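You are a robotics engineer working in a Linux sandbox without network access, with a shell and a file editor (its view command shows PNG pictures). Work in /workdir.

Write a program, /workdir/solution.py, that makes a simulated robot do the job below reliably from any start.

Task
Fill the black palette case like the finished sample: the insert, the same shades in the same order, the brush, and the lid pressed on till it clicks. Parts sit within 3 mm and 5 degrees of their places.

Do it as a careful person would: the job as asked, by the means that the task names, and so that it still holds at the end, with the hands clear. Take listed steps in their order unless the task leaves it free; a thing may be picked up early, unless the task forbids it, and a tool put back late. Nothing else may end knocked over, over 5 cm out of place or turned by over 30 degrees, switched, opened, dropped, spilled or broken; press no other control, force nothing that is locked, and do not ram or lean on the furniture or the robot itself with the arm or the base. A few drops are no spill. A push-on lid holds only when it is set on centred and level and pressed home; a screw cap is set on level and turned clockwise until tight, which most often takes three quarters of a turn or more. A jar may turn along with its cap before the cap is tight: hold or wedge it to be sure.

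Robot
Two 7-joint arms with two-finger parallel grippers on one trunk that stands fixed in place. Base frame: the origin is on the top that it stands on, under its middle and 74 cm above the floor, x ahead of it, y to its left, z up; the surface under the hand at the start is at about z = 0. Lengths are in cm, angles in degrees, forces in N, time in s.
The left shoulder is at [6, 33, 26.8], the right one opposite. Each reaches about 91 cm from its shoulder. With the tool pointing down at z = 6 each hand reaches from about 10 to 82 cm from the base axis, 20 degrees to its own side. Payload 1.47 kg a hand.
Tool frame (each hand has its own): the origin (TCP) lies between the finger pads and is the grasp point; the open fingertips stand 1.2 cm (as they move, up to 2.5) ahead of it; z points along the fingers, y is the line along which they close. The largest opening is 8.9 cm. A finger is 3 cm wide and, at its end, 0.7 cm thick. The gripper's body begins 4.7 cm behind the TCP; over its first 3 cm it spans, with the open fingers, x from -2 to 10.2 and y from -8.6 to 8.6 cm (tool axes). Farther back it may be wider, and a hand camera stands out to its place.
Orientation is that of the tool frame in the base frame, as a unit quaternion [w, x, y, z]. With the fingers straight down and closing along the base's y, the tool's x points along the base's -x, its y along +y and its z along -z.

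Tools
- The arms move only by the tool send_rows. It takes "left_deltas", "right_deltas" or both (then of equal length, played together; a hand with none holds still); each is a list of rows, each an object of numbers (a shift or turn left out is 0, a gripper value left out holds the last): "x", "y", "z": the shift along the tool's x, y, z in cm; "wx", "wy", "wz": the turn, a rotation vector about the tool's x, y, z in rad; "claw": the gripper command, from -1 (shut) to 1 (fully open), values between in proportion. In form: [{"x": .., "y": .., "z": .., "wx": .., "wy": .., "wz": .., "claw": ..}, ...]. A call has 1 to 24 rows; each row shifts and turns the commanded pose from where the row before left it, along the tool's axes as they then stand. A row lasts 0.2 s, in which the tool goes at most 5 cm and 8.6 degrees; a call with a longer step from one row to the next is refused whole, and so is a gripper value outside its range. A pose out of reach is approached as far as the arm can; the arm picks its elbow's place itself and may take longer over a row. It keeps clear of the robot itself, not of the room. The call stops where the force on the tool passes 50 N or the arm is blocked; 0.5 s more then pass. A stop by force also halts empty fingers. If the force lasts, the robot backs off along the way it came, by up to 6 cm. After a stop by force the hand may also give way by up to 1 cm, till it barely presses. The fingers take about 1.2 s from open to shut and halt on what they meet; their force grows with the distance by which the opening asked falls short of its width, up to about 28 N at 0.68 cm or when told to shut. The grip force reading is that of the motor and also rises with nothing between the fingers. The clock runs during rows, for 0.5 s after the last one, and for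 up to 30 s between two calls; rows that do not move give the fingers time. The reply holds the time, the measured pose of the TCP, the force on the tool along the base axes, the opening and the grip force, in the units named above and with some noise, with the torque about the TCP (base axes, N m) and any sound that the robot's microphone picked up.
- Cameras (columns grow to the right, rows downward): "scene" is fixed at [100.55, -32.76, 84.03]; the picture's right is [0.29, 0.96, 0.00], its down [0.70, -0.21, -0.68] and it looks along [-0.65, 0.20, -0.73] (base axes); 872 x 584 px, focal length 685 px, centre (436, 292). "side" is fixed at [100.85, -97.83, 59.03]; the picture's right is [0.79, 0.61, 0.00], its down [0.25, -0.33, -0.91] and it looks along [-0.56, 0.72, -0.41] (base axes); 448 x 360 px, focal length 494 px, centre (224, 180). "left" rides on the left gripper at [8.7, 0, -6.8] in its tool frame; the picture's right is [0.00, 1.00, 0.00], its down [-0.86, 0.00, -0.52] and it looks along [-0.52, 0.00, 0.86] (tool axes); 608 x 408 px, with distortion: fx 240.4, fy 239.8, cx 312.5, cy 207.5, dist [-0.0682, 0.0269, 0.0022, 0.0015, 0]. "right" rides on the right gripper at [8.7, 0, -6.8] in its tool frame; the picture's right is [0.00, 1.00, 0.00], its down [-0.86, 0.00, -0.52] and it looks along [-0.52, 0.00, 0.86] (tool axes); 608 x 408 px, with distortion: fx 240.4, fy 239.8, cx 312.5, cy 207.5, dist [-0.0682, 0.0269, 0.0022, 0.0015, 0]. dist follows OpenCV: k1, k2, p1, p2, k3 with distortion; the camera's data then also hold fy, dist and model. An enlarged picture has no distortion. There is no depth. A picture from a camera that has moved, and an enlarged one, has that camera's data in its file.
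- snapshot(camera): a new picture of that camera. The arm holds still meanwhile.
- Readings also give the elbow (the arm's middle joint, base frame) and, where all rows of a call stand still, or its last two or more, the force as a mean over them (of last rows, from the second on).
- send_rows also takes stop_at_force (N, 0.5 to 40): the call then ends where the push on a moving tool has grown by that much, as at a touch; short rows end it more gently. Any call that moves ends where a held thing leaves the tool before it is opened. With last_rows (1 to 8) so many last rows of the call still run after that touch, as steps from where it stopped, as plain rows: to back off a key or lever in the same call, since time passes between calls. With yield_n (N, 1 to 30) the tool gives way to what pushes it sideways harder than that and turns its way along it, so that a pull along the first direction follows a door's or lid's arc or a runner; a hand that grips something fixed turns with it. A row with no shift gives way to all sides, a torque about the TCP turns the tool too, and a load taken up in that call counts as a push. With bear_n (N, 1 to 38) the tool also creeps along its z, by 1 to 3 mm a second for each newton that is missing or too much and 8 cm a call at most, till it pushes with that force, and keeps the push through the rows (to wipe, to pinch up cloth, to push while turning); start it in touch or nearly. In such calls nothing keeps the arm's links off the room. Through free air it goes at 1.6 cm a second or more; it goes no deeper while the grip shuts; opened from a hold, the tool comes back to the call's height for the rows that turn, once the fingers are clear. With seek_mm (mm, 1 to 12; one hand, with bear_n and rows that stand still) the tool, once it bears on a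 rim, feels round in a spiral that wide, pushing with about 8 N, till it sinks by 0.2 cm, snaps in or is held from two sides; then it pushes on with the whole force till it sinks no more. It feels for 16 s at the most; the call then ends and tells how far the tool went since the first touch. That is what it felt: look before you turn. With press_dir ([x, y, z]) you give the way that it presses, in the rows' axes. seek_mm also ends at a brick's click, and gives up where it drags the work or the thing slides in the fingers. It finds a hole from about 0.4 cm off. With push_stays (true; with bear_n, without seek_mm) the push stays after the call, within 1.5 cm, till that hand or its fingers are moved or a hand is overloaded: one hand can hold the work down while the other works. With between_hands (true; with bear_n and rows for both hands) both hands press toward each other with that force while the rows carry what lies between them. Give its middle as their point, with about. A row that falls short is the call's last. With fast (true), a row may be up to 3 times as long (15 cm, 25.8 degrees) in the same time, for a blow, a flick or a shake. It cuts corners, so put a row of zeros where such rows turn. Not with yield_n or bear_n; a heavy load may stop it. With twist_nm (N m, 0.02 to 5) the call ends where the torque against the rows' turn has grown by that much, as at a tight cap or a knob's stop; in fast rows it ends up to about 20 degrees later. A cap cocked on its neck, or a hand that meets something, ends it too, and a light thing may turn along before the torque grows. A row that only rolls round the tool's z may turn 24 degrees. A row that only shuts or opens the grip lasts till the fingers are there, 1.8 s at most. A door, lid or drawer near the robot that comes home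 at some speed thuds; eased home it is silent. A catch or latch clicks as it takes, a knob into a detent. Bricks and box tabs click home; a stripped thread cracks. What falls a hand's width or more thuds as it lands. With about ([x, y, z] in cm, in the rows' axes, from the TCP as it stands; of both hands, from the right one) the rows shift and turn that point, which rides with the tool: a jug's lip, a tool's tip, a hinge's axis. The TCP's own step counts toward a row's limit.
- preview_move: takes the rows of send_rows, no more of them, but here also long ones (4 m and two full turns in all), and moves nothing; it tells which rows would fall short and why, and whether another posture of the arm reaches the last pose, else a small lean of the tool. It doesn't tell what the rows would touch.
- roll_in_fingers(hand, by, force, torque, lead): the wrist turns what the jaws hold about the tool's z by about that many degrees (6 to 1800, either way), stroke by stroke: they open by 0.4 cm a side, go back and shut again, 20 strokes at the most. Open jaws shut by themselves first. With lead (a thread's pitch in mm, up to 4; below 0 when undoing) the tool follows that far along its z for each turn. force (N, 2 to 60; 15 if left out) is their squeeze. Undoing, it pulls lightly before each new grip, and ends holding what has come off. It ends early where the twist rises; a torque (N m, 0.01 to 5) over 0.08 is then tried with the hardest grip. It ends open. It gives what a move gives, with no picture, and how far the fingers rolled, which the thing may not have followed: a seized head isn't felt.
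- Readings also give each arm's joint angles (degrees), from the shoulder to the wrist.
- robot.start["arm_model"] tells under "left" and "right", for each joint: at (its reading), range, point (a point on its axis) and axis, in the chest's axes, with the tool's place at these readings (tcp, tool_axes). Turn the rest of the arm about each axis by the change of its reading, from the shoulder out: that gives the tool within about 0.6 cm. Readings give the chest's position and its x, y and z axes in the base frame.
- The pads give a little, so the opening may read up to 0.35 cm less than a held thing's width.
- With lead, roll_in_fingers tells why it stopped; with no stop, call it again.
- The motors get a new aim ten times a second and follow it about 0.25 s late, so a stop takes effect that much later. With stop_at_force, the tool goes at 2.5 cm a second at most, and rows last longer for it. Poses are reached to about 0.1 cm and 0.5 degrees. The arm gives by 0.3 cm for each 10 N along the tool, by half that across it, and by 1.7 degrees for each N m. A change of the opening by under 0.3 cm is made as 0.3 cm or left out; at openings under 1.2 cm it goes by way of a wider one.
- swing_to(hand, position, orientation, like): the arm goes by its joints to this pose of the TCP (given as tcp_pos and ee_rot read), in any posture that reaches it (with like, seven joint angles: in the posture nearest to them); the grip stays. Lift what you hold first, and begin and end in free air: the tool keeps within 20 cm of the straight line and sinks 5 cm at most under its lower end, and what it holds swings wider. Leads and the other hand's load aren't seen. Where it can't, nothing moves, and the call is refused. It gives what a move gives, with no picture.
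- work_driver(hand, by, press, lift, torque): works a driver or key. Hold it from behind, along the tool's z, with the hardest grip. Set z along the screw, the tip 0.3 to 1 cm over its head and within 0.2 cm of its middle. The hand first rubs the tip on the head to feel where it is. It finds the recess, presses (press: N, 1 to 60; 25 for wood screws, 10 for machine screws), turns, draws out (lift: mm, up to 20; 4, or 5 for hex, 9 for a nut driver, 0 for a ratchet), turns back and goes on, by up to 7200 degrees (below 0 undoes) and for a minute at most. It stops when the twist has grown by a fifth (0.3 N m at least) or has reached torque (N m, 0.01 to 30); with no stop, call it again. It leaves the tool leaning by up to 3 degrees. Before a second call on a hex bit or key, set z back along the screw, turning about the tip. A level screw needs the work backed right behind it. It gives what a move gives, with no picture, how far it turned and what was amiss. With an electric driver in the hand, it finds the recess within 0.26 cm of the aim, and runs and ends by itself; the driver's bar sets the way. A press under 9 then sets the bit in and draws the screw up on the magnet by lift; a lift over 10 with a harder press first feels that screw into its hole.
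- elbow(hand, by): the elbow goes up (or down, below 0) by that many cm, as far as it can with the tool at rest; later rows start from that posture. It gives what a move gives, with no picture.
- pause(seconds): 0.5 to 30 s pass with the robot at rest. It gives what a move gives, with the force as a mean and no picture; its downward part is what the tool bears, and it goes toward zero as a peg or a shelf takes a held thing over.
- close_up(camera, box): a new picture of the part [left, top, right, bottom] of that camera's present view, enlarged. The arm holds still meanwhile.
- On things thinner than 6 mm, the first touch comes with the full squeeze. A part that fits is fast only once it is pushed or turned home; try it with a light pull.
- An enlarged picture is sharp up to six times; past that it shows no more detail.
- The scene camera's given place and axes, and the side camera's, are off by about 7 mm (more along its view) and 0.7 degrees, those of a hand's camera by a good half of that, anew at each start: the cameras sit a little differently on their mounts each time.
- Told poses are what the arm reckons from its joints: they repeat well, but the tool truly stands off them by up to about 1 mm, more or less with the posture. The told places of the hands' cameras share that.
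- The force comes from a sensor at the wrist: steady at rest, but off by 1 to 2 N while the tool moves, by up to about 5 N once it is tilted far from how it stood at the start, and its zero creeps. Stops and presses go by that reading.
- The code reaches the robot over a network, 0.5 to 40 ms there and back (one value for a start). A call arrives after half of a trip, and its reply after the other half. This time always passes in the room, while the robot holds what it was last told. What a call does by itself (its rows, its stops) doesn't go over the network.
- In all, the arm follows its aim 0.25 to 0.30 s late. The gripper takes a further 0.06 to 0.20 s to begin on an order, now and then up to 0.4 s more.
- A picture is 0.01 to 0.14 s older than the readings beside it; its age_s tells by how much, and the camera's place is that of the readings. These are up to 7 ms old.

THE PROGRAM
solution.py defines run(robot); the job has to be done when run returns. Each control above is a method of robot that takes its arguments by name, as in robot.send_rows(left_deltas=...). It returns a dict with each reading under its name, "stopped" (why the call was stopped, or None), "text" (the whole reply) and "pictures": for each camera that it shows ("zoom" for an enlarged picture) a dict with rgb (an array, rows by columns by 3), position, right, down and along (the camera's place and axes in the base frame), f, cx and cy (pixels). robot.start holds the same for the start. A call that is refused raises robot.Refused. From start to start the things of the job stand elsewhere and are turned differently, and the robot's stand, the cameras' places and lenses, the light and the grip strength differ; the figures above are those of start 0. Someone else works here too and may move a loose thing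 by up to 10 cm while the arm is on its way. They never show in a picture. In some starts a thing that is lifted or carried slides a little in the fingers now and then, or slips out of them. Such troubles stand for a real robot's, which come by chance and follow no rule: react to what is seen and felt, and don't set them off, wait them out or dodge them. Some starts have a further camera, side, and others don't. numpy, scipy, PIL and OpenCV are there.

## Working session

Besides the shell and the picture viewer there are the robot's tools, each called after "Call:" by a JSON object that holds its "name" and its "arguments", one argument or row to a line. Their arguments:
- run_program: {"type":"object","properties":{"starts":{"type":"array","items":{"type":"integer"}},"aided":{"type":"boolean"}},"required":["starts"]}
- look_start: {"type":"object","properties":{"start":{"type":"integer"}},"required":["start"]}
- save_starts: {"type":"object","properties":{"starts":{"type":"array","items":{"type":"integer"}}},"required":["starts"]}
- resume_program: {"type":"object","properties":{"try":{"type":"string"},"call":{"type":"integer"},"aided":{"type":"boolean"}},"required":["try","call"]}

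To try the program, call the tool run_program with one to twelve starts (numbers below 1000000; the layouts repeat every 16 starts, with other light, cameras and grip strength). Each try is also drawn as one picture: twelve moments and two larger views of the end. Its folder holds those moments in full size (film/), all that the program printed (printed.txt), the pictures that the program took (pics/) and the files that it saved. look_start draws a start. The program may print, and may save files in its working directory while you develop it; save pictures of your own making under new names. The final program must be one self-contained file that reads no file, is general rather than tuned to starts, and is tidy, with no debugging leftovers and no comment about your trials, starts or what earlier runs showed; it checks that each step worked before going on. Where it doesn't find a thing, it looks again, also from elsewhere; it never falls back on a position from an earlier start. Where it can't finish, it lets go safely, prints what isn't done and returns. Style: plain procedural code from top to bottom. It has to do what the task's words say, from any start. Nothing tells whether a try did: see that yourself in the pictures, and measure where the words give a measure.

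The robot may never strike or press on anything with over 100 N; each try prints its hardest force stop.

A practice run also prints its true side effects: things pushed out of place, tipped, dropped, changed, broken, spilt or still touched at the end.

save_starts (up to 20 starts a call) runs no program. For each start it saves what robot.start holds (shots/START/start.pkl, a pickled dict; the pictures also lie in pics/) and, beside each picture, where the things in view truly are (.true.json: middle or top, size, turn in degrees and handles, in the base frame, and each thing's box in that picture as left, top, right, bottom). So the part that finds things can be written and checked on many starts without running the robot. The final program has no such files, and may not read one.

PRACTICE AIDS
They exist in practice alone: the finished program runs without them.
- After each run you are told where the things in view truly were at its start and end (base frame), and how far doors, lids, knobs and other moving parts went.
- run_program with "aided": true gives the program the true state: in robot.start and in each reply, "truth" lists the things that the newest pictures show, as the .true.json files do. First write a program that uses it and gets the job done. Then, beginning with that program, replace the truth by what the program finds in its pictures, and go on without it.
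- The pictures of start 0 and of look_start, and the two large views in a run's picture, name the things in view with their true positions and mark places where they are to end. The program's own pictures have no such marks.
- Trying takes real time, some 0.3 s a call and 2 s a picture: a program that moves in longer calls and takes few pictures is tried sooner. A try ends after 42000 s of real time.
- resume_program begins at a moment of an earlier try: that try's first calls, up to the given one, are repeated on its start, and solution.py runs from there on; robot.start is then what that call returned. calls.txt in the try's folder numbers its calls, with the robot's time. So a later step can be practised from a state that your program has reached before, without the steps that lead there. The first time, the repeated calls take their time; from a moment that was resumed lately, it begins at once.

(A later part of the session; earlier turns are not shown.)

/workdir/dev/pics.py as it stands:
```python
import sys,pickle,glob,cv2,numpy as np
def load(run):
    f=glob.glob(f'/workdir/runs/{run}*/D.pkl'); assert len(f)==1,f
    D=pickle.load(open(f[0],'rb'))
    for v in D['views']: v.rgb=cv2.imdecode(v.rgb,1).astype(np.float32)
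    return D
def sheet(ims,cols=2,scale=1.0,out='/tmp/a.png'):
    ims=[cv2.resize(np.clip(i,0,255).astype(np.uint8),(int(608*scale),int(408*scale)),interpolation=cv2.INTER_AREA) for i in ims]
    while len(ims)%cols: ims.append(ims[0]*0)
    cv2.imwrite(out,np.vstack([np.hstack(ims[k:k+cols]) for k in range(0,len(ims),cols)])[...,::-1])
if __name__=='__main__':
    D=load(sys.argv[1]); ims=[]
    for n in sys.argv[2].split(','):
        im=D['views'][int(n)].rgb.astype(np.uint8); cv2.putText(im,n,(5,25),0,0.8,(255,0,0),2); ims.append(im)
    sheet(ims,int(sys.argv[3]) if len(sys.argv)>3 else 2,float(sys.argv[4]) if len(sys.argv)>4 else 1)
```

Call:
{"name": "run_program", "arguments": {
  "starts": [0,1,4,5,6,7,8,9,12],
  "aided": true
}}

```text
start 0: the program ran to its end; ended at 55 s after 58 calls; force stops 0; side effects: none; picture: runs/011_start0/film.png
truly, at the start (base frame, cm): palette insert middle [22.3, 5.8, 1.5], turned -42.0 degrees; pink eyeshadow middle [52.6, -37.2, 2.3], turned 135.0 degrees; cream eyeshadow middle [44.4, -29.1, 2.3], turned 135.0 degrees; purple eyeshadow middle [62.4, -27.3, 2.3], turned 135.0 degrees; orange eyeshadow middle [54.3, -19.2, 2.3], turned 135.0 degrees; brown eyeshadow middle [53.5, -28.3, 2.3], turned 135.0 degrees; eye brush middle [30.6, 6.6, 2.1], turned 135.0 degrees; palette lid middle [13.7, -6.2, 1.4], turned 43.0 degrees; blue eyeshadow middle [48.5, -33.2, 2.3], turned 135.0 degrees; finished sample middle [30.1, -23.6, 3.9], turned 135.0 degrees; green eyeshadow middle [49.4, -24.2, 2.3], turned 135.0 degrees; palette case middle [37.7, -16.0, 1.5], turned 135.0 degrees; palette kit board middle [38.4, -15.3, 1.1], turned 135.0 degrees
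truly, at the end (base frame, cm): palette insert middle [22.3, 5.8, 1.5], turned -42.0 degrees; pink eyeshadow middle [52.6, -37.2, 2.3], turned 135.0 degrees; cream eyeshadow middle [44.4, -29.1, 2.3], turned 135.0 degrees; purple eyeshadow middle [62.4, -27.3, 2.3], turned 135.0 degrees; orange eyeshadow middle [54.3, -19.2, 2.3], turned 135.0 degrees; brown eyeshadow middle [53.5, -28.3, 2.3], turned 135.0 degrees; eye brush middle [30.6, 6.6, 2.1], turned 135.0 degrees; palette lid middle [13.7, -6.2, 1.4], turned 43.0 degrees; finished sample middle [30.1, -23.6, 3.9], turned 135.0 degrees; palette case middle [37.7, -16.0, 1.5], turned 135.0 degrees; palette kit board middle [38.4, -15.3, 1.1], turned 135.0 degrees; green eyeshadow middle [49.4, -24.2, 2.3], turned 135.0 degrees
True True True True True True True True

start 1: the program ran to its end; ended at 51 s after 50 calls; force stops 0; side effects: none; picture: runs/011_start1/film.png
truly, at the start (base frame, cm): palette insert middle [28.5, -2.6, 1.5], turned 135.0 degrees; pink eyeshadow middle [56.1, -40.8, 2.3], turned 135.0 degrees; cream eyeshadow middle [48.0, -32.6, 2.3], turned 135.0 degrees; purple eyeshadow middle [66.0, -30.9, 2.3], turned 135.0 degrees; orange eyeshadow middle [57.9, -22.7, 2.3], turned 135.0 degrees; brown eyeshadow middle [57.0, -31.8, 2.3], turned 135.0 degrees; eye brush middle [34.2, 3.1, 2.1], turned 135.0 degrees; palette lid middle [23.8, -17.5, 1.4], turned 46.0 degrees; finished sample middle [33.7, -27.1, 3.9], turned 135.0 degrees; palette case middle [41.2, -19.6, 1.5], turned 135.0 degrees; palette kit board middle [41.9, -18.9, 1.1], turned 135.0 degrees; green eyeshadow middle [52.9, -27.7, 2.3], turned 135.0 degrees; blue eyeshadow middle [52.1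, -36.7, 2.3], turned 135.0 degrees
truly, at the end (base frame, cm): palette insert middle [28.5, -2.6, 1.5], turned 135.0 degrees; pink eyeshadow middle [56.1, -40.8, 2.3], turned 135.0 degrees; cream eyeshadow middle [48.0, -32.6, 2.3], turned 135.0 degrees; purple eyeshadow middle [66.0, -30.9, 2.3], turned 135.0 degrees; orange eyeshadow middle [57.9, -22.7, 2.3], turned 135.0 degrees; brown eyeshadow middle [57.0, -31.8, 2.3], turned 135.0 degrees; eye brush middle [34.2, 3.1, 2.1], turned 135.0 degrees; palette lid middle [23.8, -17.5, 1.4], turned 46.0 degrees; finished sample middle [33.7, -27.1, 3.9], turned 135.0 degrees; palette case middle [41.2, -19.6, 1.5], turned 135.0 degrees; palette kit board middle [41.9, -18.9, 1.1], turned 135.0 degrees; green eyeshadow middle [52.9, -27.7, 2.3], turned 135.0 degrees
True True True True True True True True

start 4: the program ran to its end; ended at 59 s after 58 calls; force stops 0; side effects: none; picture: runs/011_start4/film.png
truly, at the start (base frame, cm): palette insert middle [19.0, 5.9, 1.5], turned -66.0 degrees; pink eyeshadow middle [52.6, -37.2, 2.3], turned 135.0 degrees; cream eyeshadow middle [44.4, -29.1, 2.3], turned 135.0 degrees; purple eyeshadow middle [62.4, -27.3, 2.3], turned 135.0 degrees; orange eyeshadow middle [54.3, -19.2, 2.3], turned 135.0 degrees; brown eyeshadow middle [53.5, -28.3, 2.3], turned 135.0 degrees; eye brush middle [30.6, 6.6, 2.1], turned 135.0 degrees; palette lid middle [15.5, -11.2, 1.4], turned 89.0 degrees; finished sample middle [30.1, -23.6, 3.9], turned 135.0 degrees; blue eyeshadow middle [48.5, -33.2, 2.3], turned 135.0 degrees; green eyeshadow middle [49.4, -24.2, 2.3], turned 135.0 degrees; palette case middle [37.7, -16.0, 1.5], turned 135.0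 degrees; palette kit board middle [38.4, -15.3, 1.1], turned 135.0 degrees
truly, at the end (base frame, cm): palette insert middle [19.0, 5.9, 1.5], turned -66.0 degrees; pink eyeshadow middle [52.6, -37.2, 2.3], turned 135.0 degrees; cream eyeshadow middle [44.4, -29.1, 2.3], turned 135.0 degrees; purple eyeshadow middle [62.4, -27.3, 2.3], turned 135.0 degrees; orange eyeshadow middle [54.3, -19.2, 2.3], turned 135.0 degrees; brown eyeshadow middle [53.5, -28.3, 2.3], turned 135.0 degrees; eye brush middle [30.6, 6.6, 2.1], turned 135.0 degrees; palette lid middle [15.5, -11.2, 1.4], turned 89.0 degrees; finished sample middle [30.1, -23.6, 3.9], turned 135.0 degrees; palette case middle [37.7, -16.0, 1.5], turned 135.0 degrees; palette kit board middle [38.4, -15.3, 1.1], turned 135.0 degrees; green eyeshadow middle [49.4, -24.2, 2.3], turned 135.0 degrees
True True True True True True True True

start 5: the program ran to its end; ended at 58 s after 58 calls; force stops 0; side effects: none; picture: runs/011_start5/film.png
truly, at the start (base frame, cm): palette insert middle [20.9, 4.3, 1.5], turned -75.0 degrees; pink eyeshadow middle [52.6, -37.2, 2.3], turned 135.0 degrees; cream eyeshadow middle [44.4, -29.1, 2.3], turned 135.0 degrees; purple eyeshadow middle [62.4, -27.3, 2.3], turned 135.0 degrees; orange eyeshadow middle [54.3, -19.2, 2.3], turned 135.0 degrees; brown eyeshadow middle [53.5, -28.3, 2.3], turned 135.0 degrees; eye brush middle [30.6, 6.6, 2.1], turned 135.0 degrees; palette lid middle [10.4, -8.6, 1.4], turned -127.0 degrees; blue eyeshadow middle [48.5, -33.2, 2.3], turned 135.0 degrees; green eyeshadow middle [49.4, -24.2, 2.3], turned 135.0 degrees; finished sample middle [30.1, -23.6, 3.9], turned 135.0 degrees; palette case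 middle [37.7, -16.0, 1.5], turned 135.0 degrees; palette kit board middle [38.4, -15.3, 1.1], turned 135.0 degrees
truly, at the end (base frame, cm): palette insert middle [20.9, 4.3, 1.5], turned -75.0 degrees; pink eyeshadow middle [52.6, -37.2, 2.3], turned 135.0 degrees; cream eyeshadow middle [44.4, -29.1, 2.3], turned 135.0 degrees; purple eyeshadow middle [62.4, -27.3, 2.3], turned 135.0 degrees; orange eyeshadow middle [54.3, -19.2, 2.3], turned 135.0 degrees; brown eyeshadow middle [53.5, -28.3, 2.3], turned 135.0 degrees; eye brush middle [30.6, 6.6, 2.1], turned 135.0 degrees; palette lid middle [10.4, -8.6, 1.4], turned -127.0 degrees; finished sample middle [30.1, -23.6, 3.9], turned 135.0 degrees; palette case middle [37.7, -16.0, 1.5], turned 135.0 degrees; palette kit board middle [38.4, -15.3, 1.1], turned 135.0 degrees; green eyeshadow middle [49.4, -24.2, 2.3], turned 135.0 degrees
True True True True True True True True

start 6: the program ran to its end; ended at 60 s after 58 calls; force stops 0; side effects: none; picture: runs/011_start6/film.png
truly, at the start (base frame, cm): palette insert middle [23.5, 1.3, 1.5], turned 131.0 degrees; pink eyeshadow middle [52.6, -37.2, 2.3], turned 135.0 degrees; cream eyeshadow middle [44.4, -29.1, 2.3], turned 135.0 degrees; purple eyeshadow middle [62.4, -27.3, 2.3], turned 135.0 degrees; orange eyeshadow middle [54.3, -19.2, 2.3], turned 135.0 degrees; brown eyeshadow middle [53.5, -28.3, 2.3], turned 135.0 degrees; eye brush middle [30.6, 6.6, 2.1], turned 135.0 degrees; palette lid middle [9.6, -10.1, 1.4], turned 57.0 degrees; blue eyeshadow middle [48.5, -33.2, 2.3], turned 135.0 degrees; green eyeshadow middle [49.4, -24.2, 2.3], turned 135.0 degrees; palette kit board middle [38.4, -15.3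, 1.1], turned 135.0 degrees; palette case middle [37.7, -16.0, 1.5], turned 135.0 degrees; finished sample middle [30.1, -23.6, 3.9], turned 135.0 degrees
truly, at the end (base frame, cm): palette insert middle [23.5, 1.3, 1.5], turned 131.0 degrees; pink eyeshadow middle [52.6, -37.2, 2.3], turned 135.0 degrees; cream eyeshadow middle [44.4, -29.1, 2.3], turned 135.0 degrees; purple eyeshadow middle [62.4, -27.3, 2.3], turned 135.0 degrees; orange eyeshadow middle [54.3, -19.2, 2.3], turned 135.0 degrees; brown eyeshadow middle [53.5, -28.3, 2.3], turned 135.0 degrees; eye brush middle [30.6, 6.6, 2.1], turned 135.0 degrees; palette lid middle [9.6, -10.1, 1.4], turned 57.0 degrees; finished sample middle [30.1, -23.6, 3.9], turned 135.0 degrees; palette case middle [37.7, -16.0, 1.5], turned 135.0 degrees; palette kit board middle [38.4, -15.3, 1.1], turned 135.0 degrees; green eyeshadow middle [49.4, -24.2, 2.3], turned 135.0 degrees
True True True True True True True True

start 7: the program ran to its end; ended at 51 s after 50 calls; force stops 0; side effects: none; picture: runs/011_start7/film.png
truly, at the start (base frame, cm): palette insert middle [24.0, 5.5, 1.5], turned -41.0 degrees; pink eyeshadow middle [52.6, -37.2, 2.3], turned 135.0 degrees; cream eyeshadow middle [44.4, -29.1, 2.3], turned 135.0 degrees; purple eyeshadow middle [62.4, -27.3, 2.3], turned 135.0 degrees; orange eyeshadow middle [54.3, -19.2, 2.3], turned 135.0 degrees; brown eyeshadow middle [53.5, -28.3, 2.3], turned 135.0 degrees; eye brush middle [30.6, 6.6, 2.1], turned 135.0 degrees; palette lid middle [18.2, -5.8, 1.4], turned 135.0 degrees; finished sample middle [30.1, -23.6, 3.9], turned 135.0 degrees; blue eyeshadow middle [48.5, -33.2, 2.3], turned 135.0 degrees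; green eyeshadow middle [49.4, -24.2, 2.3], turned 135.0 degrees; palette case middle [37.7, -16.0, 1.5], turned 135.0 degrees; palette kit board middle [38.4, -15.3, 1.1], turned 135.0 degrees
truly, at the end (base frame, cm): palette insert middle [24.0, 5.5, 1.5], turned -41.0 degrees; pink eyeshadow middle [52.6, -37.2, 2.3], turned 135.0 degrees; cream eyeshadow middle [44.4, -29.1, 2.3], turned 135.0 degrees; purple eyeshadow middle [62.4, -27.3, 2.3], turned 135.0 degrees; orange eyeshadow middle [54.3, -19.2, 2.3], turned 135.0 degrees; brown eyeshadow middle [53.5, -28.3, 2.3], turned 135.0 degrees; eye brush middle [30.6, 6.6, 2.1], turned 135.0 degrees; palette lid middle [18.2, -5.8, 1.4], turned 135.0 degrees; finished sample middle [30.1, -23.6, 3.9], turned 135.0 degrees; palette case middle [37.7, -16.0, 1.5], turned 135.0 degrees; palette kit board middle [38.4, -15.3, 1.1], turned 135.0 degrees; green eyeshadow middle [49.4, -24.2, 2.3], turned 135.0 degrees
True True True True True True True True

start 8: the program ran to its end; ended at 58 s after 58 calls; force stops 0; side effects: none; picture: runs/011_start8/film.png
truly, at the start (base frame, cm): palette insert middle [20.2, -1.5, 1.5], turned -3.0 degrees; pink eyeshadow middle [52.5, -37.3, 2.3], turned 135.0 degrees; cream eyeshadow middle [44.4, -29.1, 2.3], turned 135.0 degrees; purple eyeshadow middle [62.4, -27.4, 2.3], turned 135.0 degrees; orange eyeshadow middle [54.3, -19.2, 2.3], turned 135.0 degrees; brown eyeshadow middle [53.5, -28.3, 2.3], turned 135.0 degrees; eye brush middle [30.6, 6.6, 2.1], turned 135.0 degrees; palette lid middle [47.9, -5.5, 1.4], turned 105.0 degrees; blue eyeshadow middle [48.5, -33.2, 2.3], turned 135.0 degrees; green eyeshadow middle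 [49.4, -24.2, 2.3], turned 135.0 degrees; finished sample middle [30.1, -23.6, 3.9], turned 135.0 degrees; palette case middle [37.7, -16.1, 1.5], turned 135.0 degrees; palette kit board middle [38.4, -15.3, 1.1], turned 135.0 degrees
truly, at the end (base frame, cm): palette insert middle [20.2, -1.5, 1.5], turned -3.0 degrees; pink eyeshadow middle [52.5, -37.3, 2.3], turned 135.0 degrees; cream eyeshadow middle [44.4, -29.1, 2.3], turned 135.0 degrees; purple eyeshadow middle [62.4, -27.4, 2.3], turned 135.0 degrees; orange eyeshadow middle [54.3, -19.2, 2.3], turned 135.0 degrees; brown eyeshadow middle [53.5, -28.3, 2.3], turned 135.0 degrees; eye brush middle [30.6, 6.6, 2.1], turned 135.0 degrees; palette lid middle [47.9, -5.5, 1.4], turned 105.0 degrees; finished sample middle [30.1, -23.6, 3.9], turned 135.0 degrees; palette case middle [37.7, -16.1, 1.5], turned 135.0 degrees; palette kit board middle [38.4, -15.3, 1.1], turned 135.0 degrees; green eyeshadow middle [49.4, -24.2, 2.3], turned 135.0 degrees
True True True True True True True True

start 9: the program ran to its end; ended at 58 s after 58 calls; force stops 0; side effects: none; picture: runs/011_start9/film.png
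truly, at the start (base frame, cm): palette insert middle [40.1, -0.6, 1.5], turned -145.0 degrees; pink eyeshadow middle [52.6, -37.2, 2.3], turned 135.0 degrees; cream eyeshadow middle [44.4, -29.1, 2.3], turned 135.0 degrees; purple eyeshadow middle [62.4, -27.3, 2.3], turned 135.0 degrees; orange eyeshadow middle [54.3, -19.2, 2.3], turned 135.0 degrees; brown eyeshadow middle [53.5, -28.3, 2.3], turned 135.0 degrees; eye brush middle [30.6, 6.6, 2.1], turned 135.0 degrees; palette lid middle [17.6, -11.9, 1.4], turned 40.0 degrees; blue eyeshadow middle [48.5, -33.2, 2.3], turned 135.0 degrees; green eyeshadow middle [49.4, -24.2, 2.3], turned 135.0 degrees; finished sample middle [30.1, -23.6, 3.9], turned 135.0 degrees; palette case middle [37.7, -16.0, 1.5], turned 135.0 degrees; palette kit board middle [38.4, -15.3, 1.1], turned 135.0 degrees
truly, at the end (base frame, cm): palette insert middle [40.1, -0.6, 1.5], turned -145.0 degrees; pink eyeshadow middle [52.6, -37.2, 2.3], turned 135.0 degrees; cream eyeshadow middle [44.4, -29.1, 2.3], turned 135.0 degrees; purple eyeshadow middle [62.4, -27.3, 2.3], turned 135.0 degrees; orange eyeshadow middle [54.3, -19.2, 2.3], turned 135.0 degrees; brown eyeshadow middle [53.5, -28.3, 2.3], turned 135.0 degrees; eye brush middle [30.6, 6.6, 2.1], turned 135.0 degrees; palette lid middle [17.6, -11.9, 1.4], turned 40.0 degrees; finished sample middle [30.1, -23.6, 3.9], turned 135.0 degrees; palette case middle [37.7, -16.0, 1.5], turned 135.0 degrees; palette kit board middle [38.4, -15.3, 1.1], turned 135.0 degrees; green eyeshadow middle [49.4, -24.2, 2.3], turned 135.0 degrees
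True True True True True True True True

start 12: the program ran to its end; ended at 60 s after 59 calls; force stops 0; side effects: none; picture: runs/011_start12/film.png
truly, at the start (base frame, cm): palette insert middle [32.0, -6.1, 1.5], turned 135.0 degrees; pink eyeshadow middle [59.6, -44.3, 2.3], turned 135.0 degrees; cream eyeshadow middle [51.5, -36.2, 2.3], turned 135.0 degrees; purple eyeshadow middle [69.5, -34.4, 2.3], turned 135.0 degrees; orange eyeshadow middle [61.4, -26.3, 2.3], turned 135.0 degrees; brown eyeshadow middle [60.5, -35.3, 2.3], turned 135.0 degrees; eye brush middle [37.7, -0.5, 2.1], turned 135.0 degrees; palette lid middle [25.3, -12.9, 1.4], turned 135.0 degrees; palette case middle [44.8, -23.1, 1.5], turned 135.0 degrees; palette kit board middle [45.5, -22.4, 1.1], turned 135.0 degrees; finished sample middle [37.2, -30.7, 3.9], turned 135.0 degrees; green eyeshadow middle [56.4, -31.2, 2.3], turned 135.0 degrees
truly, at the end (base frame, cm): palette insert middle [32.0, -6.1, 1.5], turned 135.0 degrees; pink eyeshadow middle [59.6, -44.3, 2.3], turned 135.0 degrees; cream eyeshadow middle [51.5, -36.2, 2.3], turned 135.0 degrees; purple eyeshadow middle [69.5, -34.4, 2.3], turned 135.0 degrees; orange eyeshadow middle [61.4, -26.3, 2.3], turned 135.0 degrees; brown eyeshadow middle [60.5, -35.3, 2.3], turned 135.0 degrees; eye brush middle [37.7, -0.5, 2.1], turned 135.0 degrees; palette lid middle [25.3, -12.9, 1.4], turned 135.0 degrees; finished sample middle [37.2, -30.7, 3.9], turned 135.0 degrees; palette case middle [44.8, -23.1, 1.5], turned 135.0 degrees; palette kit board middle [45.5, -22.4, 1.1], turned 135.0 degrees; green eyeshadow middle [56.4, -31.2, 2.3], turned 135.0 degrees
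True True True True True True True True
```

```bash
cd /workdir; python3 - <<'E'
import sys; sys.path.insert(0,'dev')
from pics import *
ims=[load(f'011_start{s}/..//011_start{s}'[:0]+f'011_start{s}')['views'][14].rgb if s!=1 else None for s in (0,4,5,6,7,8,9,12) ] if False else None
E
sed -i "s#f=glob.glob(f'/workdir/runs/{run}\*/D.pkl')#f=glob.glob(f'/workdir/runs/{run}/D.pkl') or glob.glob(f'/workdir/runs/{run}*/D.pkl')#" dev/pics.py
python3 - <<'E'
import sys; sys.path.insert(0,'/workdir/dev')
from pics import *
ims=[load(f'011_start{s}')['views'][14].rgb for s in (0,1,4,5,6,7,8,9)]+[load('011_start12')['views'][11].rgb]
sheet(ims,3,0.8)
E
```

```text
(no output)
```

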